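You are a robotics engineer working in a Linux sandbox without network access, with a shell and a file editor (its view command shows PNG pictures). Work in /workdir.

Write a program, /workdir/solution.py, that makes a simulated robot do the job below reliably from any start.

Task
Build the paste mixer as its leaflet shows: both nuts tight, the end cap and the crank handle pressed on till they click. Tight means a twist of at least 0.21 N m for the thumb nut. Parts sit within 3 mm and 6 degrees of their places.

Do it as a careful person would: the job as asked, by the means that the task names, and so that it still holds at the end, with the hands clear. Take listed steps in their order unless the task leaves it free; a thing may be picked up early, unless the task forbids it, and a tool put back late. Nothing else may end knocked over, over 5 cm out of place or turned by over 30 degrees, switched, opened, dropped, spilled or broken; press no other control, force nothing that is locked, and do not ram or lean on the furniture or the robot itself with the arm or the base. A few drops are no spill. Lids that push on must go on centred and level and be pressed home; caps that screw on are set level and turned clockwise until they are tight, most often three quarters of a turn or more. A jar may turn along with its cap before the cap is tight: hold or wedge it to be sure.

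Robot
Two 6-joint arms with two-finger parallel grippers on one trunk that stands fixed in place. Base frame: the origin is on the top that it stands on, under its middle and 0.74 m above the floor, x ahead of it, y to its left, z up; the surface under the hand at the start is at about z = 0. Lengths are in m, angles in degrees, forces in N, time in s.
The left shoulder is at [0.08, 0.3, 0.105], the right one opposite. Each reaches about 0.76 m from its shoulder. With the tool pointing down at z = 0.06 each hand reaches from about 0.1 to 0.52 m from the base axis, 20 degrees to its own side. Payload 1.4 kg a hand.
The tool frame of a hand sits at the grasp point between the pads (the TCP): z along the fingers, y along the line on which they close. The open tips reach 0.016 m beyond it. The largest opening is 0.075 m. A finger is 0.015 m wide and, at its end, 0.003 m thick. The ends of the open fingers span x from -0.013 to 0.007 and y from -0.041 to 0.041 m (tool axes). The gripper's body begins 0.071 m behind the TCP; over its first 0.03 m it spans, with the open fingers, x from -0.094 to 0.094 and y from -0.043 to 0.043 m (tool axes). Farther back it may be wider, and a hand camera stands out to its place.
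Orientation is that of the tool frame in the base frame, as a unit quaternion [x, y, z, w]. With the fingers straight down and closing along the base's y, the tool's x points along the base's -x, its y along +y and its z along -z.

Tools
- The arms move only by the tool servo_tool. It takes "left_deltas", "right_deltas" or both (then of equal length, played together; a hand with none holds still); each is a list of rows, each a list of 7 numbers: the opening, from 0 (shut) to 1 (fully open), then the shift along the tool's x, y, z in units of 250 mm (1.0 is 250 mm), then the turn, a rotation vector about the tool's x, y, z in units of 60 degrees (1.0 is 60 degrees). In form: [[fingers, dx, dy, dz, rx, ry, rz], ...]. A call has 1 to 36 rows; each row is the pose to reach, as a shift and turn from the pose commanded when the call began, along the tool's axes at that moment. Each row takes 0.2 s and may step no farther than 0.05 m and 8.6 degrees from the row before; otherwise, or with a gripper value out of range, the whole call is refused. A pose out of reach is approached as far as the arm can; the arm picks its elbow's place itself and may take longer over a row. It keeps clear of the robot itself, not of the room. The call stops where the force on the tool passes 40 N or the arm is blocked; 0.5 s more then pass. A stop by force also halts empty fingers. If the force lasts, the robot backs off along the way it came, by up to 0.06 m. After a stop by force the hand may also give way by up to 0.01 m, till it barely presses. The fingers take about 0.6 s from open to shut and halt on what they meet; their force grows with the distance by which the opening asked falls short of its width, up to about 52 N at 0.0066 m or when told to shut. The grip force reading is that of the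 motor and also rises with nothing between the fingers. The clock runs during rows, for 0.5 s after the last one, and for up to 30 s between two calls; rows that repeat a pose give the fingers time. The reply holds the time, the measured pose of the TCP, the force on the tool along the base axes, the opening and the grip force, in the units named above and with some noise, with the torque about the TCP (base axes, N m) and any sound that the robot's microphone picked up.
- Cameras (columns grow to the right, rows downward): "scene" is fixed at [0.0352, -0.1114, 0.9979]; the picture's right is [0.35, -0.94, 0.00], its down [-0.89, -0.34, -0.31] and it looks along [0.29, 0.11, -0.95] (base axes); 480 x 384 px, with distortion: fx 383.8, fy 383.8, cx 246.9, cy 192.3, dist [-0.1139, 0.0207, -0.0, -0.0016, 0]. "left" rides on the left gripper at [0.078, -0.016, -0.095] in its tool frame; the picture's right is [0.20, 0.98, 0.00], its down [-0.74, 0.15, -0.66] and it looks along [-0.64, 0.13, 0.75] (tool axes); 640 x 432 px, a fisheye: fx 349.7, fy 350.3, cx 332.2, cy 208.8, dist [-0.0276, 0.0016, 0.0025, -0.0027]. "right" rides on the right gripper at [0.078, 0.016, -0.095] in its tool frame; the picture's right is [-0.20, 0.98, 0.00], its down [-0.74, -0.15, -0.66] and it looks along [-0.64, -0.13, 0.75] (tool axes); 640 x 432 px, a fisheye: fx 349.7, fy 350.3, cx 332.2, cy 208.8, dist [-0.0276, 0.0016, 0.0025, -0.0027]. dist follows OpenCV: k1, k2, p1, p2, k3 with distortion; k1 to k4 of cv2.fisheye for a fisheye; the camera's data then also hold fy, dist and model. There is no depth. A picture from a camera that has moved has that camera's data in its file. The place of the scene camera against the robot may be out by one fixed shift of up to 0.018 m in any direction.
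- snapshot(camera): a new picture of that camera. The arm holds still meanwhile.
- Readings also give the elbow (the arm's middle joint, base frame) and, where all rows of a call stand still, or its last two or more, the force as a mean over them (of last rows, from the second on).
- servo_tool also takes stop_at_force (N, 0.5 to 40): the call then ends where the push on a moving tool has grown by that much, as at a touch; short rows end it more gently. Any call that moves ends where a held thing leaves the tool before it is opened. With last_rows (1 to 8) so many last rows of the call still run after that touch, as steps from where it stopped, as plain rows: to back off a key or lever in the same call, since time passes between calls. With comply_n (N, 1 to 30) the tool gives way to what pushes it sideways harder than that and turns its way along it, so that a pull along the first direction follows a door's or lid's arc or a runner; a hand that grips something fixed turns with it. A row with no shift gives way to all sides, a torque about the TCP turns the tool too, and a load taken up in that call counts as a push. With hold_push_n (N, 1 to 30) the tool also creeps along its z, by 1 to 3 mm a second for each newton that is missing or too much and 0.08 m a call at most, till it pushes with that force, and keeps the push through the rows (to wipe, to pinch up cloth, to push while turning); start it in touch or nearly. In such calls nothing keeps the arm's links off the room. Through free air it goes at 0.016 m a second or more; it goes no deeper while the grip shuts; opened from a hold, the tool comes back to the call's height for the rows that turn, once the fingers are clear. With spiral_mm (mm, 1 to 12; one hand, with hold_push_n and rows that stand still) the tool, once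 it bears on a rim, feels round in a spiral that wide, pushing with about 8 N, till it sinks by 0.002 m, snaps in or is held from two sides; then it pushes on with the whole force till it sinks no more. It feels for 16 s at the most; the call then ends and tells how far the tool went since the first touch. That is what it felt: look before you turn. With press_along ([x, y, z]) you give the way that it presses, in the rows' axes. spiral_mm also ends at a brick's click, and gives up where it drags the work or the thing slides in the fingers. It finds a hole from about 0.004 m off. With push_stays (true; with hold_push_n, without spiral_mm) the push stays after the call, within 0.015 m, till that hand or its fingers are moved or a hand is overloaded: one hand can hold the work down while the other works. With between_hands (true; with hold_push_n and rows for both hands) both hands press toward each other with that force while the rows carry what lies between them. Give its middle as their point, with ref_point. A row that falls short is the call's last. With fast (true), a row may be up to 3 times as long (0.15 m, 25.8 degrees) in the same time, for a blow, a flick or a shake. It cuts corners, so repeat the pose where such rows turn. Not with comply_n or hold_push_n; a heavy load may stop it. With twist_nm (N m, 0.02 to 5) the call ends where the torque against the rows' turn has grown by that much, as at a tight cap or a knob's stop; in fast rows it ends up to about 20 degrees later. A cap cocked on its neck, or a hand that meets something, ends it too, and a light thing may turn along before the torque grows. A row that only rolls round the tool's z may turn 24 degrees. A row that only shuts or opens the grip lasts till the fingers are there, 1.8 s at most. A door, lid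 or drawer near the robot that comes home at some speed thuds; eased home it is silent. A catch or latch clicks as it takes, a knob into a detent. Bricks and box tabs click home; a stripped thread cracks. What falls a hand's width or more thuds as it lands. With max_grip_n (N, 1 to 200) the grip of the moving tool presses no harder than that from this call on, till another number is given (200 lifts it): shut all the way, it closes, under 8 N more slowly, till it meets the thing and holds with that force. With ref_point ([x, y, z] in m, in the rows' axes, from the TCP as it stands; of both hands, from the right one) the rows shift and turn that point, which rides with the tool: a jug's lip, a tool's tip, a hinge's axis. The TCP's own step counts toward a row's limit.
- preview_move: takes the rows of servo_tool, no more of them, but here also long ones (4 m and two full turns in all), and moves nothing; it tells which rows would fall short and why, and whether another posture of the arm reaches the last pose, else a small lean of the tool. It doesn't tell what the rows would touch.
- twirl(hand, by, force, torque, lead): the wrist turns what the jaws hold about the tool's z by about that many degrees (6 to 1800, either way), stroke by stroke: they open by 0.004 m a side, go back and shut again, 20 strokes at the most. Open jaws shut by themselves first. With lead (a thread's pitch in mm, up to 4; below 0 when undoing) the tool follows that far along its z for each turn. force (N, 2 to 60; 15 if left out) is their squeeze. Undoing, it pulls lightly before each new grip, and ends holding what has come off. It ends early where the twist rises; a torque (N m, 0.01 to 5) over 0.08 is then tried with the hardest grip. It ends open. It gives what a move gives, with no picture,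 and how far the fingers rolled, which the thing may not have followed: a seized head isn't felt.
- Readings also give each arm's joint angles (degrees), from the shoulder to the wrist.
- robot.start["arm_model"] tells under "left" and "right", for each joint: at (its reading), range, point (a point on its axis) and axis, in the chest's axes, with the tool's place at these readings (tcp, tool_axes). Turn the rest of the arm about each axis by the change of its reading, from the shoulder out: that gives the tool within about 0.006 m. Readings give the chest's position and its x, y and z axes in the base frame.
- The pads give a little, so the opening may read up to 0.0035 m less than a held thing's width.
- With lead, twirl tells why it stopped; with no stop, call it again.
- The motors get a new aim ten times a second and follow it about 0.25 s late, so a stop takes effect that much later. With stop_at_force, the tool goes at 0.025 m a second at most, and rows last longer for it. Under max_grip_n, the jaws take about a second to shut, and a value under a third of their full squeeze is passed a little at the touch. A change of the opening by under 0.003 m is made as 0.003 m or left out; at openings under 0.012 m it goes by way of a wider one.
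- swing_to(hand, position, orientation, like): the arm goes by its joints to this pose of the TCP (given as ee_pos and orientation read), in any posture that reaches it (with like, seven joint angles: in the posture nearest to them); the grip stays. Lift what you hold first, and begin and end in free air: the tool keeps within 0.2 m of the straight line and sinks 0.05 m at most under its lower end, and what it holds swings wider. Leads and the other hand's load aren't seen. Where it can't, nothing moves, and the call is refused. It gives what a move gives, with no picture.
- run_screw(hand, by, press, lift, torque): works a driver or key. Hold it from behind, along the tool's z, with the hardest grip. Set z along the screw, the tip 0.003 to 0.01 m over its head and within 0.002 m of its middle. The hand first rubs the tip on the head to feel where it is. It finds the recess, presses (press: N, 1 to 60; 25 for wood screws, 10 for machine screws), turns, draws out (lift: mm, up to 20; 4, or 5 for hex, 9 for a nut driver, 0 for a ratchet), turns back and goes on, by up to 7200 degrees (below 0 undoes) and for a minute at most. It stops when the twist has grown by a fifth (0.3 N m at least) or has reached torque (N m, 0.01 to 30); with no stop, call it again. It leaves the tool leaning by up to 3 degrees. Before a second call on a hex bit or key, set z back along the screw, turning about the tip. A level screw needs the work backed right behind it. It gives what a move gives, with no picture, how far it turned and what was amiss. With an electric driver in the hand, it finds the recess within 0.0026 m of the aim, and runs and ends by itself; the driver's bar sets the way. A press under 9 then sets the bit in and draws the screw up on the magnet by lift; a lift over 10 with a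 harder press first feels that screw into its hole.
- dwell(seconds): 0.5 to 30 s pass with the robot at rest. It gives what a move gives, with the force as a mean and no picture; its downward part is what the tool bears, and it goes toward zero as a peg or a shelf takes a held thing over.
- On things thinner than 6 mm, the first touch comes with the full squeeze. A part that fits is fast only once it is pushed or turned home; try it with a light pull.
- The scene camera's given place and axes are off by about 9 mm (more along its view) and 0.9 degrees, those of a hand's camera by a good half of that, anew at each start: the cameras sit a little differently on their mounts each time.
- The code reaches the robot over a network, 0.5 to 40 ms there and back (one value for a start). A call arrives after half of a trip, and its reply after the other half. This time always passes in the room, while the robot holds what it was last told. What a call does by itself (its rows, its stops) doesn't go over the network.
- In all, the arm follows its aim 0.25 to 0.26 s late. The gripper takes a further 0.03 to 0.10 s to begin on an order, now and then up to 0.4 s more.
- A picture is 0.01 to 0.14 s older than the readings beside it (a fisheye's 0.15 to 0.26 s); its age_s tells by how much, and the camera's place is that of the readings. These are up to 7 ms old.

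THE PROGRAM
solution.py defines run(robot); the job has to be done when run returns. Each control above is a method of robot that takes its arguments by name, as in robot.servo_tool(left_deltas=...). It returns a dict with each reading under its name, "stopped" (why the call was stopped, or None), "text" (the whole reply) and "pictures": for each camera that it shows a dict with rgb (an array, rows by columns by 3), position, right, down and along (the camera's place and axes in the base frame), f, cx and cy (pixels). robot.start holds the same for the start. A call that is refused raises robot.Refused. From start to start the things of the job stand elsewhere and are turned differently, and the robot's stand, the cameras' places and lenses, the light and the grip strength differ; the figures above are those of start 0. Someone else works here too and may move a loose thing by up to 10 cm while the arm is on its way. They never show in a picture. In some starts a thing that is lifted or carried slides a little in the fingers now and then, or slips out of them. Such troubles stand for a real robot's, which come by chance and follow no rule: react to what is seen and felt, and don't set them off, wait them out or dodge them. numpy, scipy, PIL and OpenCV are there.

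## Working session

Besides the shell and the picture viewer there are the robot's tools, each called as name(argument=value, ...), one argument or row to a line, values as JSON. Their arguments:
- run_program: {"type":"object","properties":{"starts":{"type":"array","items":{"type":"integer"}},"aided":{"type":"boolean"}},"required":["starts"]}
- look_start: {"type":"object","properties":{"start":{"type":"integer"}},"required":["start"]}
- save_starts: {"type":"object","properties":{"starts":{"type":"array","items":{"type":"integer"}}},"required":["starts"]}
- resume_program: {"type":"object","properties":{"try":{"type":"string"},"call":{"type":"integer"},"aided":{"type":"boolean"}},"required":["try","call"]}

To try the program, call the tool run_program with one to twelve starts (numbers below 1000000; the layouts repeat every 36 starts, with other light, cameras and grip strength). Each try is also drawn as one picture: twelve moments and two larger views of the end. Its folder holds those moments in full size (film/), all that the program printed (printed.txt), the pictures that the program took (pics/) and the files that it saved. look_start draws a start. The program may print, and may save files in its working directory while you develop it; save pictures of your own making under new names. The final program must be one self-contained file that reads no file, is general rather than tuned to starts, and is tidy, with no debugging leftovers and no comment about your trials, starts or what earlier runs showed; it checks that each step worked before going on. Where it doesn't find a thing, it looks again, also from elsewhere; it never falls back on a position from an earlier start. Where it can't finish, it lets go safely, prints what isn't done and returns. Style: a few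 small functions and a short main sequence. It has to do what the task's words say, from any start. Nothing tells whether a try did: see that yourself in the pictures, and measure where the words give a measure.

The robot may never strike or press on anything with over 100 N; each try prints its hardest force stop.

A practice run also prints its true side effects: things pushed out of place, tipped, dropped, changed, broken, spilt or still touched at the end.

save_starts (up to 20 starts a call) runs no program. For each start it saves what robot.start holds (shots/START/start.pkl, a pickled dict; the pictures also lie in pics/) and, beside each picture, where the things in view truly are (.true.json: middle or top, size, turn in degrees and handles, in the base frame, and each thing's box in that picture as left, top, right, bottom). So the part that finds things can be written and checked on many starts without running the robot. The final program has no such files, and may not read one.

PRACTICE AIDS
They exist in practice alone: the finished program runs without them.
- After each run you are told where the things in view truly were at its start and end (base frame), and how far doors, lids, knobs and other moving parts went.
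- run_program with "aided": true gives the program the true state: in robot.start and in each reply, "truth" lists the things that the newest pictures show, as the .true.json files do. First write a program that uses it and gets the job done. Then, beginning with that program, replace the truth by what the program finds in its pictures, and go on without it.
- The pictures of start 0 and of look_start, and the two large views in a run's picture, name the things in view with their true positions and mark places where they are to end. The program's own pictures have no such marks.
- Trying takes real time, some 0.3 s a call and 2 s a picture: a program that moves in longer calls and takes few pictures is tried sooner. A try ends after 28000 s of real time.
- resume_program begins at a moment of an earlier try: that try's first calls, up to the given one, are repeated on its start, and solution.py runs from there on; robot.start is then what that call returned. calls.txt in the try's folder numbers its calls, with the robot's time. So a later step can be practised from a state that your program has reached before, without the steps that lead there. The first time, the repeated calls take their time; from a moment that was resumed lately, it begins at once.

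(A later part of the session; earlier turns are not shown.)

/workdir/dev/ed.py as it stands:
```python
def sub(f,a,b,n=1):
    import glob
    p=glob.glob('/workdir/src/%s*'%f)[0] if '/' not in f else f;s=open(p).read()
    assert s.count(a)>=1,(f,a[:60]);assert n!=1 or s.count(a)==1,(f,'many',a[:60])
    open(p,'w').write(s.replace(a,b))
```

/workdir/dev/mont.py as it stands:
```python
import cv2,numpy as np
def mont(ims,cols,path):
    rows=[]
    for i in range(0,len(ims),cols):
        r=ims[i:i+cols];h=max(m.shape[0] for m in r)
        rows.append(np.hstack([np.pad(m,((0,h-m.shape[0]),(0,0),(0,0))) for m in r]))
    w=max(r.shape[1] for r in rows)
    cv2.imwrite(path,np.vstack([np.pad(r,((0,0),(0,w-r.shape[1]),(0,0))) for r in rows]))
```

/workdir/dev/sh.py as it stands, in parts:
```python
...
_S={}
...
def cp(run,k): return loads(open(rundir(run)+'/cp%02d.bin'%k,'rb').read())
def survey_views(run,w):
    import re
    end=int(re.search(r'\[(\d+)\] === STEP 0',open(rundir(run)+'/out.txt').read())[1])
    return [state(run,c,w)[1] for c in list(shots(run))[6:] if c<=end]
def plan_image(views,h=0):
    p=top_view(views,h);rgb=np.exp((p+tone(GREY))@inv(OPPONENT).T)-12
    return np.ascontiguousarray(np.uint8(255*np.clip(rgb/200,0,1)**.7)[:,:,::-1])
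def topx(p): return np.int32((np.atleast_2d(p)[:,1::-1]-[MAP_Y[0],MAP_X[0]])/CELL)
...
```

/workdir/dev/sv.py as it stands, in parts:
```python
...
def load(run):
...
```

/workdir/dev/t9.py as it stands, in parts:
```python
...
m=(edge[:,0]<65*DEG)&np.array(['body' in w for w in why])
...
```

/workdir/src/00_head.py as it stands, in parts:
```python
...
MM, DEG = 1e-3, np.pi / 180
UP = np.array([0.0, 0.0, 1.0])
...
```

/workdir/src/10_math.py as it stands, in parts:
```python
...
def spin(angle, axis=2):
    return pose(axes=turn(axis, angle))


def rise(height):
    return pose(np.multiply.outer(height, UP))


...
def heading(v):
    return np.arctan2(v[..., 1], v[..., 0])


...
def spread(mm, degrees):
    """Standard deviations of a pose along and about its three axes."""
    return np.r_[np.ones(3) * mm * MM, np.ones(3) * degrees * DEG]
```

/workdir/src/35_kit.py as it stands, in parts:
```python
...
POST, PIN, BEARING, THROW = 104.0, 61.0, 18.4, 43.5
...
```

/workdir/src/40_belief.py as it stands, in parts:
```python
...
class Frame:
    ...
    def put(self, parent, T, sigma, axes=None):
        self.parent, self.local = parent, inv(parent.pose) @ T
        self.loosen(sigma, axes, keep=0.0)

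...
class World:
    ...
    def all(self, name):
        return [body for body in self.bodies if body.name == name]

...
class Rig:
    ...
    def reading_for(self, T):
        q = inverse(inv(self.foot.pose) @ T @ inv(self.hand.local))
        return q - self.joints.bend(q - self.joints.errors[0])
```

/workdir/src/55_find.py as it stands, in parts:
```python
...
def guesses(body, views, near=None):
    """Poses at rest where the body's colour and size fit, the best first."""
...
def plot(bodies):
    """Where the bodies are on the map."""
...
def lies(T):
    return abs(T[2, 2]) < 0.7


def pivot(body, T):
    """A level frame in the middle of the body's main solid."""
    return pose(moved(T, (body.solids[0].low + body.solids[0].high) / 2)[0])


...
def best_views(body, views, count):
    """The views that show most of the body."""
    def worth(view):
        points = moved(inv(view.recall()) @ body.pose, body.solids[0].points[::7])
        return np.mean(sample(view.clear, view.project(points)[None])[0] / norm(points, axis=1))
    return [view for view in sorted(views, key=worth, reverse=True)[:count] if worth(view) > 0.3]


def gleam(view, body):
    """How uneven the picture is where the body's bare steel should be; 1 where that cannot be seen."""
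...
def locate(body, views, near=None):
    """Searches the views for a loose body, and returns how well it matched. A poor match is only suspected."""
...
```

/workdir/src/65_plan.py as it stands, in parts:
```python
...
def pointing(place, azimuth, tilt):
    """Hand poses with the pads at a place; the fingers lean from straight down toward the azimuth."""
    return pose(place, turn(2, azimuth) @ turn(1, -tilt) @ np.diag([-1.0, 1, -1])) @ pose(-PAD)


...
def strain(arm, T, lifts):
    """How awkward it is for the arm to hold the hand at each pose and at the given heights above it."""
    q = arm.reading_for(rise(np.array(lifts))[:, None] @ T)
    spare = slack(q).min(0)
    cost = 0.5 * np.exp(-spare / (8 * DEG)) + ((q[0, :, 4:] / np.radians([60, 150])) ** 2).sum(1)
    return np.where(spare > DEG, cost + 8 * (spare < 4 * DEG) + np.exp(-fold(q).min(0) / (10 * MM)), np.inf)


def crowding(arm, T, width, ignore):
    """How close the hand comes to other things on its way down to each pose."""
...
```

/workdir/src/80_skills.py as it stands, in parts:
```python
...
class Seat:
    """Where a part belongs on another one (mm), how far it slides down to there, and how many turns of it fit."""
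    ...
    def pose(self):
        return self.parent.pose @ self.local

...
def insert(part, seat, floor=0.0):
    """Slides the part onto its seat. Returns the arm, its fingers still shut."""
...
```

```bash
cd /workdir && ls dev && cat dev/sh.py dev/sv.py dev/a3.py dev/sum.py dev/ed.py dev/st.sh && ls runs | tail -30
```

```text
a1.py
a2.py
a3.py
an.py
balls.py
base0.py
basetrack.py
batch.py
build.py
bw.py
cal1.py
cal2.py
cal3.py
capx.py
collect.py
crop.py
crop2.py
deckg.py
dims.py
e1.py
e10.py
e11.py
e2.py
e3.py
e4.py
e5.py
e6.py
e7.py
e8.py
e9.py
ed.py
fake.py
ff.py
final.py
fing.py
fing2.py
fitdims.py
fitdims2.py
g82.py
g82b.py
hole.py
hooks.py
inv.py
jolts.py
kin.py
label.py
lagdeck.py
lagy.py
leaf2.py
light.py
mont.py
mv.py
near.py
nf.py
off.py
pl.py
pp.py
pq.py
pt.py
seen.py
sh.py
sh18.py
sq0.py
sq1.py
st.sh
stat.py
strokes.py
sum.py
sv.py
svall.sh
t1.py
t2.py
t3.py
t4.py
t5.py
t6.py
t7.py
t8.py
t9.py
vis.py
why.py
"""sh.py RUN cols size  call[:name[:name..]] ...   (name '-' = whole picture; suffix ! = no fit)"""
import sys,pickle,glob,time,os;sys.path.insert(0,'/workdir/dev')
os.environ['OMP_NUM_THREADS']='1'
from mont import mont
for f in sorted(glob.glob('/workdir/src/*.py'))+['/workdir/dev/hooks.py']:exec(compile(open(f).read(),f,'exec'))
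np.set_printoptions(precision=2,suppress=True,linewidth=200,legacy='1.25')
note=print
def rundir(r): return r if r!='.' and os.path.isdir(r) else sorted(glob.glob('/workdir/runs/%s*'%r))[-1] if r!='.' else sorted(glob.glob('/workdir/runs/*'))[-1]
_S={}
def shots(run):
    run=rundir(run)
    if run not in _S:
        s=pickle.load(open(run+'/shots.pkl','rb'))
        fs=sorted((f for f in glob.glob(run+'/pics/*.png') if 'scene' not in f),key=lambda f:int(os.path.basename(f).split('_')[0]))[-len(s):]
        _S[run]={x[0]:(*x,f) for x,f in zip(s,fs)}
    return _S[run]
def state(run,call,world=None):
    c,side,meta,blob,f=shots(run)[call];assert side in f,(side,f)
    w=loads(blob);arm=next(a for a in w.arms if a.side==side)
    if world is not None:
        b=next(a for a in world.arms if a.side==side);b.reading,b.width=arm.reading,arm.width;b.assume(b.reading,b.width);w,arm=world,b
    return w,View(arm,dict(meta,rgb=cv2.imread(f)[:,:,::-1]))
def draw(view,body,size=300,fit=True,extra=None):
    o=Outline(view,body)
    if o.length<25:return np.zeros((size,size,3),np.uint8)
    sh=o.fit((body.doubt(view.arm.camera)+(0 if extra is None else np.diag(extra**2)))*(1 if fit else 1e-6))
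    px,_=o.placed(o.twist);c=(px.min(0)+px.max(0))/2;h=int(np.ptp(px,axis=0).max()*.6)+12;s=size/2/h
    im=cv2.getRectSubPix(np.uint8(255*np.clip(o.view.rgb/200,0,1)**.7),(2*h,2*h),tuple(map(float,c)))[:,:,::-1];im=cv2.resize(im,(size,size),interpolation=cv2.INTER_CUBIC)
    for u,g in zip(px,o.good):cv2.circle(im,tuple((((u-c)*s+size/2-.5)*16).astype(int)),14,(0,255,0) if g else (255,0,255),-1,cv2.LINE_AA,4)
    im=np.ascontiguousarray(im[::-1,::-1]);cv2.putText(im,'%s %.2f'%(body.name,sh),(3,14),0,.5,(0,255,255),1);return im
def nearest(w,v,name):
    return min((b for b in w.bodies if b.name.startswith(name.replace('_',' '))),key=lambda b:norm(b.centre-v.arm.hand.pose[:3,3])+(not b.known))
def whole(v,size):
    im=np.uint8(255*np.clip(v.rgb/200,0,1)**.7)[::-1,::-1,::-1];return np.ascontiguousarray(cv2.resize(im,(size*640//432,size),interpolation=cv2.INTER_AREA if size<432 else cv2.INTER_CUBIC))
def cp(run,k): return loads(open(rundir(run)+'/cp%02d.bin'%k,'rb').read())
def survey_views(run,w):
    import re
    end=int(re.search(r'\[(\d+)\] === STEP 0',open(rundir(run)+'/out.txt').read())[1])
    return [state(run,c,w)[1] for c in list(shots(run))[6:] if c<=end]
def plan_image(views,h=0):
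    p=top_view(views,h);rgb=np.exp((p+tone(GREY))@inv(OPPONENT).T)-12
    return np.ascontiguousarray(np.uint8(255*np.clip(rgb/200,0,1)**.7)[:,:,::-1])
def topx(p): return np.int32((np.atleast_2d(p)[:,1::-1]-[MAP_Y[0],MAP_X[0]])/CELL)
if __name__=='__main__':
    ims=[];size=int(sys.argv[3])
    for a in sys.argv[4:]:
        c,*names=a.split(':');w,v=state(sys.argv[1],int(c))
        for n in names or ['-']:
            im=whole(v,size) if n=='-' else draw(v,nearest(w,v,n.strip('!')),size,n[-1]!='!')
            cv2.putText(im,c,(3,size-6),0,.5,(0,255,255),1);ims.append(im)
    mont(ims,int(sys.argv[2]),'/workdir/view/m.png')
def overlay(w,v,names=None):
    im=whole(v,432)
    for b in w.bodies:
        if b.known and (b.fitted or b is v.arm.load if names is None else b.name in names):
            o=Outline(v,b)
            if o.length:
                for u in o.placed(np.zeros(6))[0]:cv2.circle(im,(int(639.5-u[0]),int(431.5-u[1])),0 if b.name!='base' else 1,(0,255,0),-1)
    return im
"""offline surveys: sv.py starts... ; compares with the run's own result"""
import sys,json,re;sys.path.insert(0,'/workdir/dev')
from sh import *
import sh
def rdir(s): return sorted(d for d in glob.glob('/workdir/runs/*_start%s'%s) if os.path.exists(d+'/cp00.bin') and os.path.exists(d+'/shots.pkl'))[-1] if '_' not in s else '/workdir/runs/'+s
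def load(run):
    class R: start=pickle.load(open('/workdir/shots/0/start.pkl','rb'))
    w=new_world(R);A={a.side:a for a in w.arms}
    def view(side,reading,width,pic):
        a=A[side];a.reading,a.width=reading,width;a.assume(reading,width);return View(a,pic)
    end=int(re.search(r'\[(\d+)\] (=== STEP 0|END)',open(run+'/out.txt').read())[1]);L=[]
    mid=int(re.search(r'\[(\d+)\] base',open(run+'/out.txt').read())[1])
    for k,(c,side,meta,blob,f) in enumerate(shots(run).values()):
        if c<=end:
            a=next(a for a in loads(blob).arms if a.side==side);L.append(('finger' if k<6 else 'survey' if c<=mid else 'more',side,a.reading,a.width,dict(meta,rgb=cv2.imread(f)[:,:,::-1])))
    for l in L:
        if l[0]=='finger':
            v=view(*l[1:]);[match(v,f) for f in v.arm.fingers]
    return w,[view(*l[1:]) for l in L if l[0]=='survey'],[view(*l[1:]) for l in L if l[0]=='more']
def analyse(run):
    w,V,M=load(run);calls=[V,[],M]
    sh.sweep=lambda arm,stray,earlier=():calls.pop(0)
    sh.sight_fingers=lambda arm:None
    survey(w,0);return w,V+M
if __name__=='__main__':
    for s in sys.argv[1:]:
        run=rdir(s);log=[];sh.note=lambda *a:log.append(a);t=time.time();w,V=analyse(run);ref=cp(run,0);diff=[]
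        for b in w.bodies:
            if b.name in SHAPES:
                r=min(ref.all(b.name),key=lambda r:norm(r.centre-b.centre))
                if not b.known or norm(r.centre-b.centre)>.004 or lies(b.pose)!=lies(r.pose):diff.append((b.name,b.known,np.int32(b.centre/MM),lies(b.pose),'was',np.int32(r.centre/MM),lies(r.pose)))
        print(s,'%.0fs'%(time.time()-t),[(a[1],a[2]) for a in log[:-4] if a[0]=='locate' and a[2]<.8],[a[2] for a in log[-4:]],diff,flush=True);sh._S.clear()
import sys;sys.path.insert(0,'/workdir/dev')
from sv import *
for s in sys.argv[1:]: print('##',s);analyse('/workdir/runs/'+s)
"""sum.py RUNPREFIX : one-line-per-trouble summary"""
import sys,glob,re
for d in sorted(glob.glob('/workdir/runs/%s_start*'%sys.argv[1]),key=lambda d:int(d.split('start')[1])):
    try:L=open(d+'/out.txt').read().splitlines()
    except Exception: print(d,'no out');continue
    print('##',d.split('/')[-1],L[-1][:80]);step='';rubs={};stops=[];ev={}
    for l in L:
        if '=== STEP' in l: step=' '.join(l.split(' t ')[0].split()[3:])
        if ' rub ' in l: k=step.split()[0];rubs[k]=rubs.get(k,0)+1
        if ' plan ' in l and ' stop ' in l: stops.append(step)
        if 'Traceback' in l: print('  ',step,'|',l[-330:])
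        elif 'SETBACK' in l or '!!' in l or 'LIMIT' in l:
            m=re.match(r'\[(\d+)\] (.*)',l)
            t=re.sub(r'[-\d.,\[\]]+ ?','',m[2].replace('servo_tool ','').replace('SETBACK ',''))[:60]
            ev.setdefault((step,t),[]).append(m[1])
    for (s,t),c in ev.items():print('  ',s,'|',t,'@'+','.join(c[:6]))
    print('   last',step,'| rubs',' '.join('%s:%d'%x for x in rubs.items()),'| relays',' '.join(s.split()[0] for s in stops))
def sub(f,a,b,n=1):
    import glob
    p=glob.glob('/workdir/src/%s*'%f)[0] if '/' not in f else f;s=open(p).read()
    assert s.count(a)>=1,(f,a[:60]);assert n!=1 or s.count(a)==1,(f,'many',a[:60])
    open(p,'w').write(s.replace(a,b))
#!/bin/bash
# st.sh RUN START STEP
awk "/=== STEP $3 /{f=1} /=== STEP $(($3+1)) /{f=0} f" /workdir/runs/$1_start$2/out.txt | sed -E 's/servo_tool //; s/; the commanded pose is now the measured one//; s/\[ /[/g'
045_start180
045_start222
045_start237
046_start290
046_start303
047_start24
047_start25
047_start26
047_start27
047_start28
047_start29
047_start30
047_start31
047_start32
047_start33
047_start34
047_start35
048_start24
048_start27
048_start28
048_start35
048_start60
048_start61
048_start65
048_start68
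048_start69
048_start70
048_start71
048_start96
049_start28
```

```bash
cd /workdir && head -40 runs/048_start68/out.txt | cut -c1-220; echo; head -30 runs/048_start24/out.txt | cut -c1-220; df -h /workdir | tail -1; du -sh runs
```

```text
[4] fingers [1. 1.]
[7] fingers [1. 1.]
[10] fingers [1. 0.8]
[15] fingers [1. 0.9]
[18] fingers [1. 1.]
[21] fingers [1. 1.]
[99] base [0. 0. 0. 0. 0.]
[99] base [0. 0. 0. 0. 0.]
[99] base [0.1 0.1 0.1 0.1 0.1 0. 0.1 0. 0.1 0.1 0.1 0.2 0.1 0.2 0.1 0.3]
[99] base [0. 0. 0. 0. 0.]
[99] base [0. 0. 0. 0. 0.]
[99] base [0.1 0.1 0.1 0.1 0.1 0.1 0. 0.1 0.1 0.1 0.1 0.1 0.2 0.2 0.2 0.2]
[99] base [0. 0. 0. 0. 0.]
[99] base [0. 0. 0. 0. 0. 0.]
[99] base [0.1 0.1 0.1 0. 0.1 0.1 0.1 0.1 0. 0.2 0.1 0.1 0.1 0.2 0.1 0.2]
[99] base [0. 0. 0. 0. 0.]
[99] base [0. 0. 0. 0. 0.]
[99] base [0. 0.1 0.1 0. 0.1 0.1 0.1 0.1 0.1 0.1 0.1 0.1 0.1 0.2 0. 0.2]
[99] base [0. 0. 0. 0. 0.]
[99] base [0. 0. 0. 0. 0. 0.]
[99] base [0.1 0.1 0.1 0.1 0.1 0.1 0.2 0.1 0.1 0.1 0.1 0.1 0.2 0.1 0.2 0.1]
[99] SETBACK the base is nowhere to be seen
[103] fingers [1. 1.]
[106] fingers [1. 1.]
[109] fingers [1. 0.8]
[114] fingers [1. 1.]
[117] fingers [1. 1.]
[120] fingers [1. 1.]
[198] base [0. 0. 0. 0. 0.]
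[198] base [0. 0. 0. 0. 0.]
[198] base [0. 0. 0. 0. 0.]
[198] base [0. 0. 0. 0. 0.]
[198] base [0. 0. 0. 0. 0.]
[198] base [0. 0. 0. 0. 0.]
[198] base [0. 0. 0. 0. 0.]
[198] base [0. 0. 0. 0. 0.]
[198] base [0. 0. 0. 0. 0.]
[198] base [0. 0. 0. 0. 0.]
[198] base [0. 0. 0. 0.]
[198] base [0. 0. 0. 0. 0.]

[4] fingers [0.9 1. ]
[7] fingers [1. 1.]
[10] fingers [1. 1.]
[15] fingers [1. 0.9]
[18] fingers [1. 1.]
[21] fingers [1. 1.]
[99] base [0. 0. 0. 0. 0. 0.]
[99] base [0.5 0.3 0.8 0.7 0.3 0.9 0.8 0.5 0.9 0.9 0.7 0.7]
[99] base [0.2 0.4 0.2 0.2 0.2 0.2 0.4 0.2 0.3 0.7 0. 0.4]
[99] base [0. 0. 0. 0. 0. 0.]
[99] base [0.8 0.9 1. 1. 0.8 0.9 0.6 0.6 0.9 0.9 1. ]
[99] leaflet [0.8 1. 1. 0.9 0.7 0.7 1. 1. 1. 1. 1. 0.9 0.9 0.5]
[127] locate deck 0.76 (array([380. , 730. , 13.8]), False)
[127] locate cover 0.99 (array([487.7, 727.7, 12.3]), False)
[127] locate stand 0.87 (array([464.3, 196.2, -0. ]), False)
[127] locate bowl 1.18 (array([164.2, 638.9, 0. ]), False)
[127] locate drive gear 0.89 (array([227.7, 41.1, 0. ]), False)
[127] locate long sleeve 0.97 (array([468.1, 411.5, 0. ]), False)
[127] locate long sleeve 0.93 (array([244.6, 238. , -0. ]), False)
[127] locate crank 0.89 (array([361.1, 87.3, 0. ]), False)
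[127] locate short sleeve 0.98 (array([237. , 467.3, -0. ]), False)
[127] locate short sleeve 0.96 (array([293.4, 213. , 0. ]), False)
[127] locate beater 0.97 (array([231.3, 282.9, 7.6]), True)
[127] locate beater 0.98 (array([486.8, -11.8, 8.2]), True)
[127] locate small gear 0.89 (array([129.2, 178.8, -0. ]), False)
[127] locate small gear 0.85 (array([ 84.3, 425.1, -0. ]), False)
[127] locate nut 1.0 (array([487.5, 353.4, 0. ]), False)
[127] locate nut 0.81 (array([185.4, 243.7, 0. ]), False)
[127] locate handle 1.0 (array([450.5, 88.2, 11. ]), True)
[127] locate cap 0.99 (array([323.5, 259.4, 0. ]), False)
/dev/vda        252G   14G   68G  17% /
12G	runs
```

```bash
cd /workdir && cat > dev/b68.py <<'E'
import sys;sys.path.insert(0,'/workdir/dev')
from sv import *
ims=[]
for r in sys.argv[1:]:
    w,V,M=load('/workdir/runs/'+r)
    base=w.all('base')[0]
    G=guesses(base,V)
    im=plan_image(V,0.016)
    for k,T in enumerate(G[:10]):
        print(k,np.int32(T[:3,3]/MM),round(heading(T[:3,0])/DEG))
        cv2.putText(im,str(k),tuple(map(int,topx(T[:3,3])[0])),0,.5,(0,255,255),1)
    ims.append(cv2.resize(im,None,fx=1.6,fy=1.6))
cv2.imwrite('/workdir/view/m.png',np.vstack(ims))
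E
python3 dev/b68.py 048_start68 048_start24
```

```text
0 [362 809   0] 76
1 [355 747   0] 92
2 [ 312 -115    0] 32
3 [310 -57   0] 56
4 [360 522   0] 92
5 [425 732   0] 156
6 [ 245 -150    0] 56
7 [ 287 -182    0] 104
8 [ 212 -135    0] 8
9 [290 854   0] 4
0 [405 737   0] 116
1 [380 324   0] 84
2 [377 299   0] 84
3 [422 354   0] 4
4 [382 347   0] 84
5 [347 349   0] 4
6 [ 307 -235    0] 32
7 [ 265 -162    0] 104
8 [ 270 -185    0] 104
9 [ 272 -195    0] 104
```

View /workdir/view/m.png

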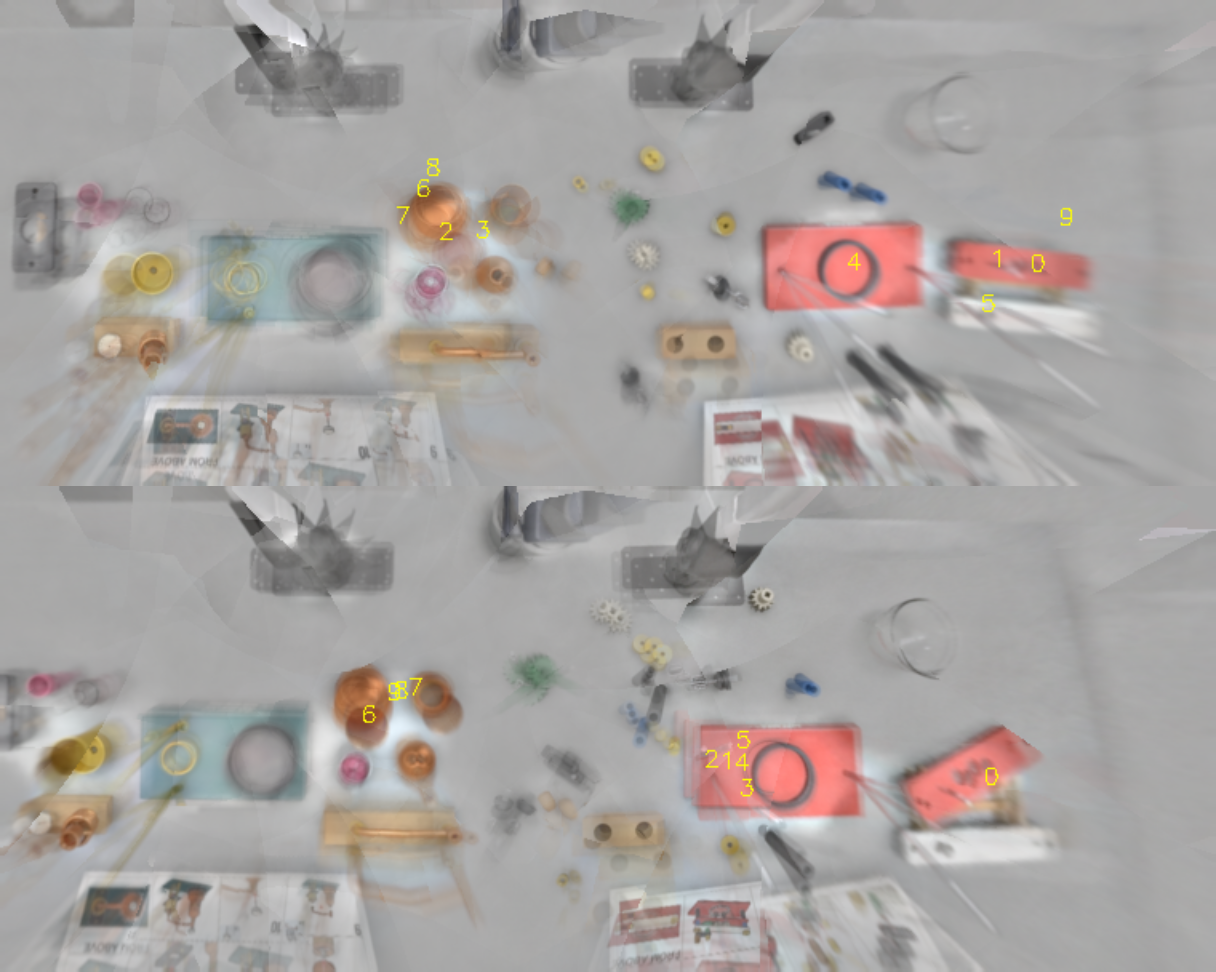

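```bash
cd /workdir && cat > /tmp/e.py <<'E'
import sys;sys.path.insert(0,'/workdir/dev')
from ed import sub
sub('55',"    return plot(body for body in world.bodies if body.known and body not in ignore and body.parent is world)",
"    return plot(body for body in world.bodies if body.known and body.parent is world and body not in (world.wall, *ignore))")
sub('55','''    count = 12 if lies(T) else 1 + (body.name in ("deck", "cover", "crank"))
    return pivot(body, T) @ spin(np.arange(count) * 2 * np.pi / count) @ inv(pivot(body, T)) @ T''',
'''    count = 12 if lies(T) else 1 + (body.name in ("deck", "cover", "crank"))
    hub = pivot(body, T) if lies(T) else pose(pivot(body, T)[:3, 3], T[:3, :3])
    return hub @ spin(np.arange(count) * 2 * np.pi / count) @ inv(hub) @ T''')
E
python3 /tmp/e.py; python3 dev/b68.py 048_start68 048_start24 | awk 'NR<4 || (NR>10 && NR<14)'; cat dev/deckg.py | head -40; grep -n "deck" runs/048_start96/out.txt | head -8 | cut -c1-200
```

```text
0 [360 522   0] 92
1 [362 439   0] 92
2 [357 622   0] 92
0 [387 422   0] 88
1 [405 737   0] 116
2 [422 484   0] 4
import sys,re;sys.path.insert(0,'/workdir/dev')
from sh import *
import sh
sh.note=lambda *a:None
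runs=sorted(d for d in glob.glob('/workdir/runs/04[0-8]_*')+glob.glob('/workdir/runs/03[4-9]_*') if os.path.exists(d+'/cp00.bin') and os.path.exists(d+'/shots.pkl'))
R=[]
for run in runs:
    try: w=cp(run,0);V=survey_views(run,w)
    except Exception as e: continue
    d=w.all('deck')[0];B=best_views(d,V,4)
    if not B: continue
    a=[gleam(v,d) for v in B];d.recast(d.pose@spin(np.pi));b=[gleam(v,d) for v in B]
    R.append((min(a)/max(min(b),1e-3),run[-12:],np.round(a,3),np.round(b,3)));sh._S.clear()
np.set_printoptions(precision=3)
print(len(R))
for r in sorted(R,key=lambda r:r[0])[:12]:print('%.1f'%r[0],*r[1:])
print(sorted(min(r[3]) for r in R)[-10:],sorted(min(r[2]) for r in R)[:10])
10:[127] locate deck 0.79 (array([365.4, 733.3, 13.2]), False)
79:[287] === STEP 3 deck t 330 real 458 cpu 45
80:[287] plan deck left cost 6.0 stop 6 tilt 19 aside 0
83:[302] gripped deck width 53.4 off [ 0.4 -0.2 0.7] | err [-0.4 1.3 3.6] tilt 10/10 dyaw -1
85:[316] plan deck left cost 2.4 2 tilt 5 aside 0
88:[328] gripped deck width 53.8 off [-0.1 0.1 -1.2] | err [-0.2 -0.7 2.3] tilt 0/0 dyaw -1
94:[359] FITTED deck 0.92 [-1. 0.1 0.7 0.5 -0.1 0. ] | err [-1. -0. 0.7] tilt 0/0 dyaw 0
```

```bash
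cd /workdir && cat dev/hooks.py | head -120
```

```text
# ---- dev hooks
import pickle, time, base64, zlib, io, traceback
np.set_printoptions(precision=1, suppress=True, linewidth=200, legacy='1.25')
class D: f=None; calls=0; t=0; shots=[]; world=None; truth={}; t0=time.time(); robot=None
def show(T): return to_twist(T)*np.r_[[1e3]*3,[1/DEG]*3]
def note(*a):
    if D.f is None: D.f=open('out.txt','w')
    print('[%d]'%D.calls,' '.join(' '.join(str(x) for x in a).split()),file=D.f,flush=True)
class Spy:
    def __init__(s,r): s.r=r; s.start=r.start; s.Refused=r.Refused
    def __getattr__(s,name):
        def call(**kw):
            o=getattr(s.r,name)(**kw); D.calls+=1; D.t=o.get('t',D.t)
            ex=[(k,v) for k,v in o.items() if 'reach' in k or 'sound' in k or 'heard' in k or 'micro' in k]
            if 'click' in o.get('text','') or 'thud' in o.get('text','') or 'crack' in o.get('text',''): ex=ex or o['text'][-200:]
            if o.get('stopped') or ex: note('  !!',name,str(o.get('stopped'))[:110],ex or '')
            if time.time()-D.t0>LIMIT: note('LIMIT'); raise KeyboardInterrupt
            if o.get('truth'):
                D.truth=o['truth'];ts={t['name']:t for t in D.truth}
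                if 'mixer base' in ts and 'mixer bowl' in ts:
                    b,c=ts['mixer base'],ts['mixer bowl'];v=np.r_[(np.array(c['centre'])-b['centre'])[:2]/MM,c['yaw']/2,np.array(b['centre'][:2])/MM]
                    if norm(v[:2])<9 and c['centre'][2]<.042 and np.abs(v-getattr(D,'bowl',0)).max()>.9: D.bowl=v;note('  BOWL',v[:2],c['yaw'],v[3:],b['yaw'],b['tilt'])
            return o
        return call
class Pk(pickle.Pickler):
    def persistent_id(s,o):
        if isinstance(o,Spy): return 'robot'
        if isinstance(o,type) and globals().get(o.__name__) is o and o.__name__!='Rotation': return 'class '+o.__name__
        if isinstance(o,View): return 'none'
        if isinstance(o,list):
            for k,v in SHAPES.items():
                if o is v: return 'shape '+k
class Upk(pickle.Unpickler):
    def persistent_load(s,p):
        return D.robot if p=='robot' else None if p=='none' else SHAPES[p[6:]] if p[:5]=='shape' else globals()[p[6:]]
_sinit=Solid.__init__
Solid.__getstate__=lambda s:s.args
_SC={}
def _sset(s,st):
    key=pickle.dumps(st)
    if key not in _SC: _sinit(s,*st[0],**st[1]); _SC[key]=vars(s)
    vars(s).update(_SC[key])
Solid.__setstate__=_sset
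def dumps(w): b=io.BytesIO(); Pk(b).dump(w); return zlib.compress(b.getvalue(),1)
def loads(b):
    w=Upk(io.BytesIO(zlib.decompress(b))).load()
    for a in w.arms: vars(a).setdefault('blocked',[])
    for a in w.bodies: vars(a).setdefault('trusted',False); vars(a).setdefault('handled',False); vars(a).setdefault('sway',0.06*max(a.size[0]-.1,0))
    return w
def checkpoint(world,k,name):
    note('=== STEP',k,name,'t %.0f real %.0f cpu %.0f'%(D.t,time.time()-D.t0,time.process_time()))
    open('cp%02d.bin'%k,'wb').write(dumps(world))
    if k>=STOP: raise KeyboardInterrupt
def resume(world):
    if not RESUME: return -1
    w=loads(base64.b64decode(RESUME[1])); vars(world).update(vars(w)); world.world=world
    for f in world.frames:
        f.world=world
        if f.parent is w: f.parent=world
    for a in world.arms:
        a.world=world
        if a.side+'_ee_pos' in D.robot.start: a.read(D.robot.start)
    D.calls=RESUME[2]
    return RESUME[0]
_vi=View.__init__
def _vinit(s,arm,picture):
    _vi(s,arm,picture); s.call=D.calls
    if D.robot: D.shots.append((D.calls,arm.side,{k:v for k,v in picture.items() if k!='rgb'},dumps(arm.world)))
View.__init__=_vinit
_run=run
def run(robot):
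    D.robot=Spy(robot); D.t0=time.time()
    try: _run(D.robot); tilts('end')
    except KeyboardInterrupt: pass
    except Exception: note(traceback.format_exc()); raise
    finally:
        note('END t %.0f real %.0f cpu %.0f'%(D.t,time.time()-D.t0,time.process_time())); pickle.dump(D.shots,open('shots.pkl','wb')); pickle.dump(D.plays,open('plays.pkl','wb'))
NAMES={'mixer base':'base','mixer bowl':'bowl','gear deck':'deck','gear cover':'cover','crank arm':'crank','thumb nut':'nut','crank handle':'handle','end cap':'cap'}
def err(part):
    """belief minus truth, in the mixer base's axes"""
    if not D.truth: return ''
    base=part.world.all('base')[0]
    for t in D.truth:
        if t['name'] in('mixer base','base'): D.base=pose([*t['centre'][:2],0],turn(2,(t['yaw']%180-180)*DEG))
    c=[t for t in D.truth if NAMES.get(t['name'],t['name'])==part.name]
    if not c or not hasattr(D,'base'): return '| -'
    me=moved(inv(base.pose),part.centre)[0];d=lambda t:me-moved(inv(D.base),np.array(t['centre']))[0]
    t=min(c,key=lambda t:norm(d(t)));R=(inv(base.pose)@part.pose)[:3,:3]
    s='| err %s tilt %.0f/%d'%(d(t)/MM,np.arccos(min(R[2,2],1))/DEG,t['tilt'])
    if part.name not in ROUND or part.name=='beater': s+=' dyaw %.0f'%(wrapped(heading(R[:,0])-t['yaw']*DEG+heading(D.base[:3,0]),np.pi/2)/DEG)
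    return s
def tilts(label,names=('drive gear','crank','cap','handle','bowl')):
    if not D.truth: return
    old=D.truth;D.robot.snapshot(camera='scene');ts={NAMES.get(t['name'],t['name']):t for t in D.truth};D.truth=old
    if 'base' in ts: D.base=pose([*ts['base']['centre'][:2],0],turn(2,(ts['base']['yaw']%180-180)*DEG))
    note('TILTS',label,*['%s %s %d;'%(n,moved(inv(D.base),np.array(t['centre']))[0]/MM,t['tilt']) for n,t in ts.items() if n in names and (t['centre'][2]>.03) or n in GRIPS and 2<t['tilt']<45])
D.plays=[]
_play=Arm.play
def _p(s,path,**o):
    r=_play(s,path,**o);D.plays.append((D.calls,s.side,inverse(s.aim),s.reading,np.r_[s.reply[s.side+'_force'],s.reply[s.side+'_moment']],r,s.reply['text']));return r
Arm.play=_p
_inst=install
def install(world,name,skill,seat):
    if RESUME and not seat.part and all(b.fitted for b in world.all(name)): seat.part=world.all(name)[0]
    _inst(world,name,skill,seat)
```

```bash
cd /workdir && cat > dev/dk.py <<'E'
import sys;sys.path.insert(0,'/workdir/dev')
from sh import *
import sh
for r in sys.argv[1:]:
    w=cp(r,0);V=survey_views(r,w);d=w.all('deck')[0];old=heading(d.pose[:3,0])/DEG
    tr=sh.trial
    def t2(body,T,views):
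        s,U=tr(body,T,views);print('   trial %.2f'%s,np.int32(U[:3,3]/MM),round(heading(U[:3,0])/DEG),'tilt %.0f'%(np.arccos(U[2,2])/DEG));return s,U
    sh.trial=t2
    locate(d,V);sh.trial=tr
    print(r,'old %.0f new %.0f'%(old,heading(d.pose[:3,0])/DEG),[round(gleam(v,d),3) for v in best_views(d,V,4)]);sh._S.clear()
E
python3 dev/dk.py 048_start96 048_start24 048_start60
```

```text
   trial 0.80 [366 735  12] 109 tilt 10
   trial 0.95 [366 735  12] -71 tilt 10
   trial 0.67 [367 742   7] 109 tilt 9
   trial 0.94 [367 737  11] -71 tilt 10
locate deck 0.95 (array([366.38, 735.21,  12.62]), False)
048_start96 old 109 new -71 [0.26, 0.186, 0.245, 0.175]
   trial 0.77 [380 730  13] 108 tilt 10
   trial 0.96 [379 730  13] -72 tilt 11
   trial 0.65 [381 737   9] 109 tilt 9
   trial 0.96 [380 732  12] -72 tilt 11
locate deck 0.96 (array([379.98, 730.59,  13.75]), False)
048_start24 old 108 new -72 [0.204, 0.177, 0.184, 0.153]
   trial 0.64 [370 731  13] 109 tilt 10
   trial 0.96 [370 732  13] -71 tilt 10
   trial 0.67 [372 738   9] 109 tilt 10
   trial 0.95 [371 734  12] -71 tilt 11
locate deck 0.96 (array([370.84, 732.1 ,  13.59]), False)
048_start60 old 109 new -71 [0.286, 0.138, 0.246, 0.14]
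```

```bash
cd /workdir && cat dev/strokes.py; dev/st.sh 048 60 14 | cut -c1-200 | head -70
```

```text
import sys,re;sys.path.insert(0,'/workdir/dev')
from sh import *
import sh
sh.note=lambda *a:None
seen={}
for d in sorted(glob.glob('/workdir/runs/04[358]_*')):
    if os.path.exists(d+'/cp14.bin'): seen[int(d.split('start')[1])%36]=d
seen[99]='/workdir/runs/048_start60'
for s,run in sorted(seen.items()):
    w=cp(run,14);b=w.all('base')[0];seat=Seat(b,POST,113,18);nut=[n for n in w.all('nut') if not n.fitted][0]
    nut.put(b,seat.pose@rise(.007),spread(1,1))
    arm,held=plan_stroke(nut,seat)
    g=arm.room(seat.pose@held,44*MM,[nut,arm.other.hand,*arm.other.fingers,*w.framework,*w.all('short sleeve')],False)/MM
    print(s,arm.side,'tilt %.0f deg %d'%(np.arccos(-held[0,2,2])/DEG,20*len(held)-20),np.round(g).astype(int))
[883] === STEP 14 nut t 949 real 1306 cpu 76
[883] plan nut left cost 3.4 2 tilt 12 aside 0
[887] seen 0.66
[890] seen 0.64
[896] gripped nut width 28.6 off [-0.4 -0. -0.5] | err [-0.1 -2.2 -0.1] tilt 0/0
[899] held 0.82 [0.6 0.3 -0.4 0.1 -0.2 0. ] w 28.6 mixer 1.00 | err [-0.5 -2.1 0.3] tilt 0/0
[903] held 0.72 [0.3 -0.1 -0.2 0.1 -0.4 0. ] w 28.6 mixer 0.69 | err [1.3 -0.7 0.3] tilt 1/0
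[907] held 0.78 [0.2 -0. -0.2 0.1 -0.2 0. ] w 28.6 mixer 0.84 | err [-0.1 -0.5 -0.3] tilt 1/0
[908] lined up [-0.1 0.5 21.4]
[911] sunk [-0.7 0.4 7. ] twist 0 [2.9, -2.3, 6.6] | err [-0.3 0.3 0. ] tilt 0/0
[915] FITTED nut 0.78 [-0. 0.2 7.6 -0.1 -0.3 -0.5] | err [0. -0.3 0.6] tilt 0/0
[915] stroke left cost 3.3 tilt 5 degrees 200
[951] !! stopped in row 9 (left hand): the held thing left the tool
[959] !! stopped in row 7 (left hand): the held thing left the tool
[959] BOWL [-1. 0.] -146.0 [365. 423.] -94.0 0
[961] BOWL [-1. 1.] -146.0 [365. 422.] -94.0 0
[962] BOWL [-4. -1.] -125.0 [326. 432.] -72.0 0
[962] drags [0.08, 0.06, 0.07, 0.06, 0.08, 0.05, 0.06, 0.08, 0.11, 0.01, 0.21, 0.01, 0.04, 0.29] [0.7 0.4 0.2] | err [0.8 0.1 0.2] tilt 1/0
[964] tighten 0.34 [-3.8 3. 1.6] [-136.0]
[965] tighten 0.44 [-3.7 3.1 2.3] [-137.0]
[969] drift [1.1 0.7 -0.2 -1.1 1.4 -0. ]
[970] after [0.1 0.2 0.2 -0.1 0.4 0. ]
[978] jolt nut 0.05 -> 0.80
[978] jolt nut 0.80 -> 0.80
[978] FITTED nut 0.78 [-6.5 -13.8 0. 0.6 0.1 -0.4] | err [-14.4 -5. 0. ] tilt 1/0
[978] SETBACK the nut is not quite home
[978] stroke left cost 3.3 tilt 5 degrees 200
[983] !! stopped in row 4 (left hand): the held thing left the tool
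[985] !! stopped in row 5 (left hand): the held thing left the tool
[987] !! stopped in row 6 (left hand): the held thing left the tool
[1005] BOWL [-4. 0.] -124.0 [326. 431.] -72.0 0
[1028] drags [0.03, 0.02, -0.03, 0.06, 0.03, 0.04, 0.05, 0.03, 0.04, 0.05, 0.05, 0.03, 0.02, 0.03, 0.04, 0.02, 0.05] [-6.4 -13.8 0.4] | err [-14.3 -5.1 0.4] tilt 0/0
[1030] tighten 0.04 [1.6 -0.5 0.8] [-137.0]
[1031] tighten 0.01 [1.3 -0.6 0.3] [-137.0]
[1032] tighten 0.05 [1.1 -0.6 0.4] [-137.0]
[1033] tighten 0.05 [1.2 -0.9 0.5] [-137.0]
[1034] tighten 0.03 [1.2 -0.6 0.8] [-137.0]
[1035] tighten 0.03 [1.3 -0.4 0.8] [-137.0]
[1036] tighten 0.01 [1.2 -0.5 0.6] [-137.0]
[1037] tighten 0.06 [1. -0.5 0.8] [-137.0]
[1038] tighten 0.03 [1.3 -0.5 0.8] [-137.0]
[1039] tighten 0.05 [1.2 -0.5 0.6] [-137.0]
[1041] tighten 0.02 [1.3 -0.5 0.4] [-137.0]
[1042] tighten 0.07 [1.1 -0.7 0.4] [-137.0]
[1043] tighten 0.06 [1.2 -0.4 0.9] [-137.0]
[1044] tighten 0.02 [1.3 -0.5 0.7] [-137.0]
[1045] tighten -0.01 [1.2 -0.6 0.7] [-137.0]
[1046] tighten 0.03 [1.1 -0.8 0.7] [-137.0]
[1047] tighten 0.06 [0.9 -0.6 0.5] [-137.0]
[1048] tighten 0.05 [1. -0.5 0.7] [-137.0]
[1049] tighten 0.06 [1.5 -0.6 0.7] [-137.0]
[1050] tighten 0.05 [1.2 -0.7 0.9] [-137.0]
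[1052] tighten 0.03 [1.1 -0.4 0.6] [-137.0]
[1053] tighten 0.07 [1. -0.3 0.8] [-137.0]
[1054] tighten 0.03 [1. -0.5 0.6] [-137.0]
[1055] tighten 0.05 [1.1 -0.6 0.7] [-137.0]
[1056] tighten 0.02 [1.2 -0.4 0.8] [-137.0]
[1057] tighten 0.01 [1.1 -0.6 0.7] [-137.0]
[1058] tighten 0.04 [1.2 -0.5 0.7] [-137.0]
[1059] tighten 0.03 [1.2 -0.4 1. ] [-137.0]
[1060] tighten 0.04 [1.2 -0.4 0.8] [-137.0]
[1061] tighten 0.02 [1.1 -0.4 0.9] [-137.0]
[1063] tighten 0.04 [1.4 -0.5 0.6] [-137.0]
[1064] tighten 0.04 [1.3 -0.2 0.9] [-137.0]
[1065] tighten 0.01 [0.9 -0. 0.9] [-137.0]
[1066] tighten 0.04 [1. -0.4 0.6] [-137.0]
[1067] tighten 0.05 [1. -0.2 0.7] [-137.0]
[1068] tighten 0.01 [1. -0.6 0.7] [-137.0]
[1069] tighten 0.04 [0.8 -0.2 0.8] [-137.0]
[1070] tighten 0.04 [0.8 -0.3 0.9] [-137.0]
```

```bash
cd /workdir && python3 dev/strokes.py 2>&1 | cut -c1-120
```

```text
0 left tilt 20 deg 120 [ 6  5  3 11 20 20 20]
1 right tilt 25 deg 140 [20 20 15  8  6  7  3  4]
2 left tilt 10 deg 140 [ 5  6  6 12 20 20 20 20]
3 right tilt 20 deg 120 [20 16  6  4  6  4  2]
4 right tilt 15 deg 140 [20  8  1  5  7  4  9 18]
5 right tilt 15 deg 140 [20 14  3  4  6  5  6 13]
6 left tilt 20 deg 120 [ 6  5  3 11 20 20 20]
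8 right tilt 25 deg 120 [20 20 14  7  5  6  2]
9 left tilt 15 deg 120 [ 6  5  6 13 20 20 20]
10 right tilt 20 deg 140 [16  6  4  6  5  3 10 20]
11 right tilt 15 deg 140 [ 8 19 19  8  1  4  6  3]
13 left tilt 15 deg 140 [ 1  5  6  3  9 18 20 20]
14 right tilt 20 deg 120 [20 20 11  4  5  6  2]
15 left tilt 25 deg 120 [ 6  5  0  7 18 20 18]
16 right tilt 15 deg 140 [14 20 14  3  3  6  5  6]
18 left tilt 15 deg 160 [15  4  4  6  6  6 13 20 20]
19 right tilt 15 deg 160 [13 20 15  4  3  6  5  5 12]
20 left tilt 20 deg 120 [ 5  2  6 15 20 20 15]
21 right tilt 15 deg 140 [ 7 19 20  9  1  5  6  3]
22 right tilt 15 deg 120 [14  3  4  6  5  6 14]
23 right tilt 20 deg 120 [20 20 12  4  5  6  3]
24 left tilt 5 deg 200 [ 9 20  9 -2  2  6  6 11 18 20 20]
25 right tilt 15 deg 140 [19 20  9  1  5  6  4  9]
27 left tilt 20 deg 120 [ 6  5  3 11 20 20 20]
28 left tilt 25 deg 120 [ 5  6  2  3 13 20 20]
29 right tilt 20 deg 140 [17 20 17  7  5  7  6  3]
33 left tilt 25 deg 100 [ 6  5  0  7 18 20]
34 right tilt 15 deg 140 [20 20  9  1  5  7  4  9]
35 right tilt 15 deg 140 [19  7  0  4  5  3  8 17]
99 left tilt 5 deg 200 [15 16  3 -2  4  6  7 14 20 20 20]
```

```bash
cd /workdir && cat > /tmp/e.py <<'E'
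import sys;sys.path.insert(0,'/workdir/dev')
from ed import sub
sub('65','''            cost = strain(arm, seat.pose @ held, [0, 35 * MM]) + crowding(arm, seat.pose @ held, 46 * MM, [nut]) / 4
            cost[1:][np.abs(np.diff(arm.reading_for(seat.pose @ held)[:, 5])) > 1] = np.inf
            for count in range(5, 22, 2):
                means = np.lib.stride_tricks.sliding_window_view(cost, count).mean(1)
                plans.append((means.min() + (tilt / 30) ** 2 + 50 / count, arm, held[means.argmin():][:count:2]))
''','''            hands = seat.pose @ held
            awkward, close = strain(arm, hands, [0, 35 * MM]), crowding(arm, rise(-3 * MM) @ hands, 44 * MM, [nut])
            awkward[1:][np.abs(np.diff(arm.reading_for(hands)[:, 5])) > 1] = np.inf
            for count in range(5, 22, 2):
                cost = sliding_window_view(awkward, count).mean(1) + sliding_window_view(close, count).max(1) / 5
                plans.append((cost.min() + (tilt / 30) ** 2 + 50 / count, arm, held[cost.argmin():][:count:2]))
''')
sub('00','from numpy.linalg','from numpy.lib.stride_tricks import sliding_window_view\nfrom numpy.linalg')
E
python3 /tmp/e.py; python3 dev/strokes.py 2>&1 | cut -c1-120
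```

```text
0 left tilt 15 deg 120 [ 6  5  6 13 20 20 20]
1 right tilt 20 deg 120 [20 17  7  5  7  6  4]
2 left tilt 10 deg 140 [ 5  6  6 12 20 20 20 20]
3 right tilt 20 deg 100 [20 16  6  4  6  4]
4 right tilt 20 deg 140 [20 12  4  5  7  3  6 16]
5 right tilt 20 deg 100 [20 16  7  5  6  5]
6 left tilt 20 deg 120 [ 5  6  3  6 16 20 20]
8 right tilt 20 deg 100 [20 16  6  5  6  5]
9 left tilt 15 deg 120 [ 4  6  3  9 17 20 20]
10 right tilt 20 deg 140 [16  6  4  6  5  3 10 20]
11 right tilt 20 deg 120 [16 20 16  6  4  6  5]
13 left tilt 15 deg 120 [ 5  6  3  9 18 20 20]
14 right tilt 25 deg 120 [19 20 19 10  6  6  5]
15 right tilt 30 deg 100 [20 20 13  7  6  5]
16 right tilt 20 deg 120 [17 20 16  6  4  6  5]
18 left tilt 20 deg 160 [17  7  5  6  5  3 10 20 20]
19 right tilt 20 deg 120 [16 20 17  7  4  6  5]
20 left tilt 15 deg 100 [ 5  5 13 20 20 20]
21 right tilt 20 deg 140 [16 20 17  7  4  6  5  3]
22 right tilt 20 deg 120 [16  7  5  6  5  3 11]
23 right tilt 20 deg 120 [20 20 12  4  5  6  3]
24 left tilt 20 deg 160 [20 17  7  5  7  6  4 11 20]
25 right tilt 20 deg 140 [20 20 12  4  5  6  3  6]
27 left tilt 20 deg 120 [ 5  6  3  6 15 20 20]
28 right tilt 30 deg 100 [20 20 13  7  6  5]
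29 right tilt 20 deg 140 [17 20 17  7  5  7  6  3]
33 right tilt 35 deg 100 [20 20 18 11  6  6]
34 right tilt 20 deg 140 [20 20 12  5  6  7  3  6]
35 right tilt 15 deg 140 [19  7  0  4  5  3  8 17]
99 left tilt 20 deg 160 [20 17  7  5  6  5  3 11 20]
```

```bash
cd /workdir && cat > /tmp/s35.py <<'E'
import sys,re;sys.path.insert(0,'/workdir/dev')
from sh import *
w=cp('048_start35',14);b=w.all('base')[0];seat=Seat(b,POST,113,18);nut=[n for n in w.all('nut') if not n.fitted][0]
nut.put(b,seat.pose@rise(.007),spread(1,1));print(seat.pose[:3,3])
np.set_printoptions(precision=0,linewidth=250)
for arm in w.arms:
  for tilt in (15,20,25,30):
    held = pointing(11.5 * MM * UP, np.radians(np.arange(360, 0, -10)), tilt * DEG);hands=seat.pose@held
    a,c=strain(arm, hands, [0, 35 * MM]), crowding(arm, rise(-3 * MM) @ hands, 44 * MM, [nut])
    print(arm.side,tilt,' '.join('%.0f/%.0f'%x if np.isfinite(x[0]) else '-' for x in zip(a,c)))
E
python3 /tmp/s35.py
```

```text
[ 0.36 -0.27  0.11]
left 15 - - - - - - - - - - - - - - - - - - - - - - - - - - - - - - - - - - - -
left 20 - - - - - - - - - - - - - - - - - - - - - - - - - - - - - - - - - - - -
left 25 - - - - - - - - - - - - - - - - - - - - - - - - - - - - - - - - - - - -
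left 30 - - - - - - - - - - - - - - - - - - - - - - - - - - - - - - - - - - - -
right 15 - - - - - - - - - - - - - - - - - - 9/1 1/1 0/1 0/1 0/1 0/10 0/1 0/1 0/1 0/1 0/1 0/1 0/1 0/1 0/1 0/1 9/1 -
right 20 - - - - - - - - - - - - - - - - - - 9/1 1/1 0/1 0/1 0/1 0/1 0/1 0/1 0/1 0/1 0/1 0/2 0/1 0/1 0/1 1/1 1/1 -
right 25 - - - - - - - - - - - - - - - - - - - 1/1 0/1 0/1 0/1 0/1 0/1 0/1 0/1 0/1 0/1 0/2 0/10 0/1 0/1 1/1 1/1 -
right 30 - - - - - - - - - - - - - - - - - - - 1/1 1/1 0/1 0/1 0/1 0/1 0/1 0/1 0/1 0/1 0/2 0/12 0/10 0/1 1/1 1/1 -
```

```bash
cd /workdir && sed -i 's/048_start35/048_start71/' /tmp/s35.py && python3 /tmp/s35.py | grep right
```

```text
right 15 - - - - - - - - - - - - - - - - - - 9/1 1/1 0/1 0/1 0/10 0/11 0/2 0/1 0/1 0/1 0/1 0/2 0/1 0/1 0/1 0/1 9/1 -
right 20 - - - - - - - - - - - - - - - - - - 9/1 1/1 0/1 0/1 0/1 0/1 0/1 0/1 0/1 0/1 0/1 0/10 0/10 0/1 0/1 1/1 1/1 -
right 25 - - - - - - - - - - - - - - - - - - - 1/1 0/1 0/1 0/1 0/1 0/1 0/1 0/1 0/1 0/1 0/10 0/12 0/2 0/1 1/1 1/1 -
right 30 - - - - - - - - - - - - - - - - - - - 1/1 1/1 0/1 0/1 0/1 0/1 0/1 0/1 0/1 0/1 0/10 0/14 0/11 0/1 1/1 1/1 -
```

```bash
cd /workdir && sed -i 's|sliding_window_view(close, count).max(1) / 5|sliding_window_view(close, count).max(1) / 3|' src/65_plan.py && python3 dev/strokes.py 2>&1 | cut -c1-120
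```

```text
0 right tilt 30 deg 120 [20 20 20 13  7  6  5]
1 right tilt 20 deg 120 [20 17  7  5  7  6  4]
2 left tilt 10 deg 140 [ 5  6  6 12 20 20 20 20]
3 right tilt 20 deg 100 [20 16  6  4  6  4]
4 right tilt 20 deg 140 [20 12  4  5  7  3  6 16]
5 right tilt 20 deg 100 [20 16  7  5  6  5]
6 left tilt 20 deg 120 [ 5  6  3  6 16 20 20]
8 right tilt 20 deg 100 [20 16  6  5  6  5]
9 left tilt 15 deg 120 [ 4  6  3  9 17 20 20]
10 right tilt 15 deg 100 [ 3  6  5  5 13 20]
11 right tilt 20 deg 120 [16 20 16  6  4  6  5]
13 left tilt 15 deg 120 [ 5  6  3  9 18 20 20]
14 right tilt 25 deg 120 [19 20 19 10  6  6  5]
15 right tilt 30 deg 100 [20 20 13  7  6  5]
16 right tilt 20 deg 120 [17 20 16  6  4  6  5]
18 left tilt 20 deg 160 [17  7  5  6  5  3 10 20 20]
19 right tilt 20 deg 120 [16 20 17  7  4  6  5]
20 left tilt 15 deg 100 [ 5  5 13 20 20 20]
21 right tilt 20 deg 140 [16 20 17  7  4  6  5  3]
22 right tilt 20 deg 120 [16  7  5  6  5  3 11]
23 right tilt 20 deg 120 [20 20 12  4  5  6  3]
24 left tilt 20 deg 160 [20 17  7  5  7  6  4 11 20]
25 right tilt 20 deg 140 [20 20 12  4  5  6  3  6]
27 left tilt 20 deg 120 [ 5  6  3  6 15 20 20]
28 right tilt 30 deg 100 [20 20 13  7  6  5]
29 right tilt 20 deg 140 [17 20 17  7  5  7  6  3]
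33 right tilt 35 deg 100 [20 20 18 11  6  6]
34 right tilt 20 deg 140 [20 20 12  5  6  7  3  6]
35 right tilt 15 deg 100 [ 3  5  4  5 12 20]
99 left tilt 20 deg 160 [20 17  7  5  6  5  3 11 20]
```

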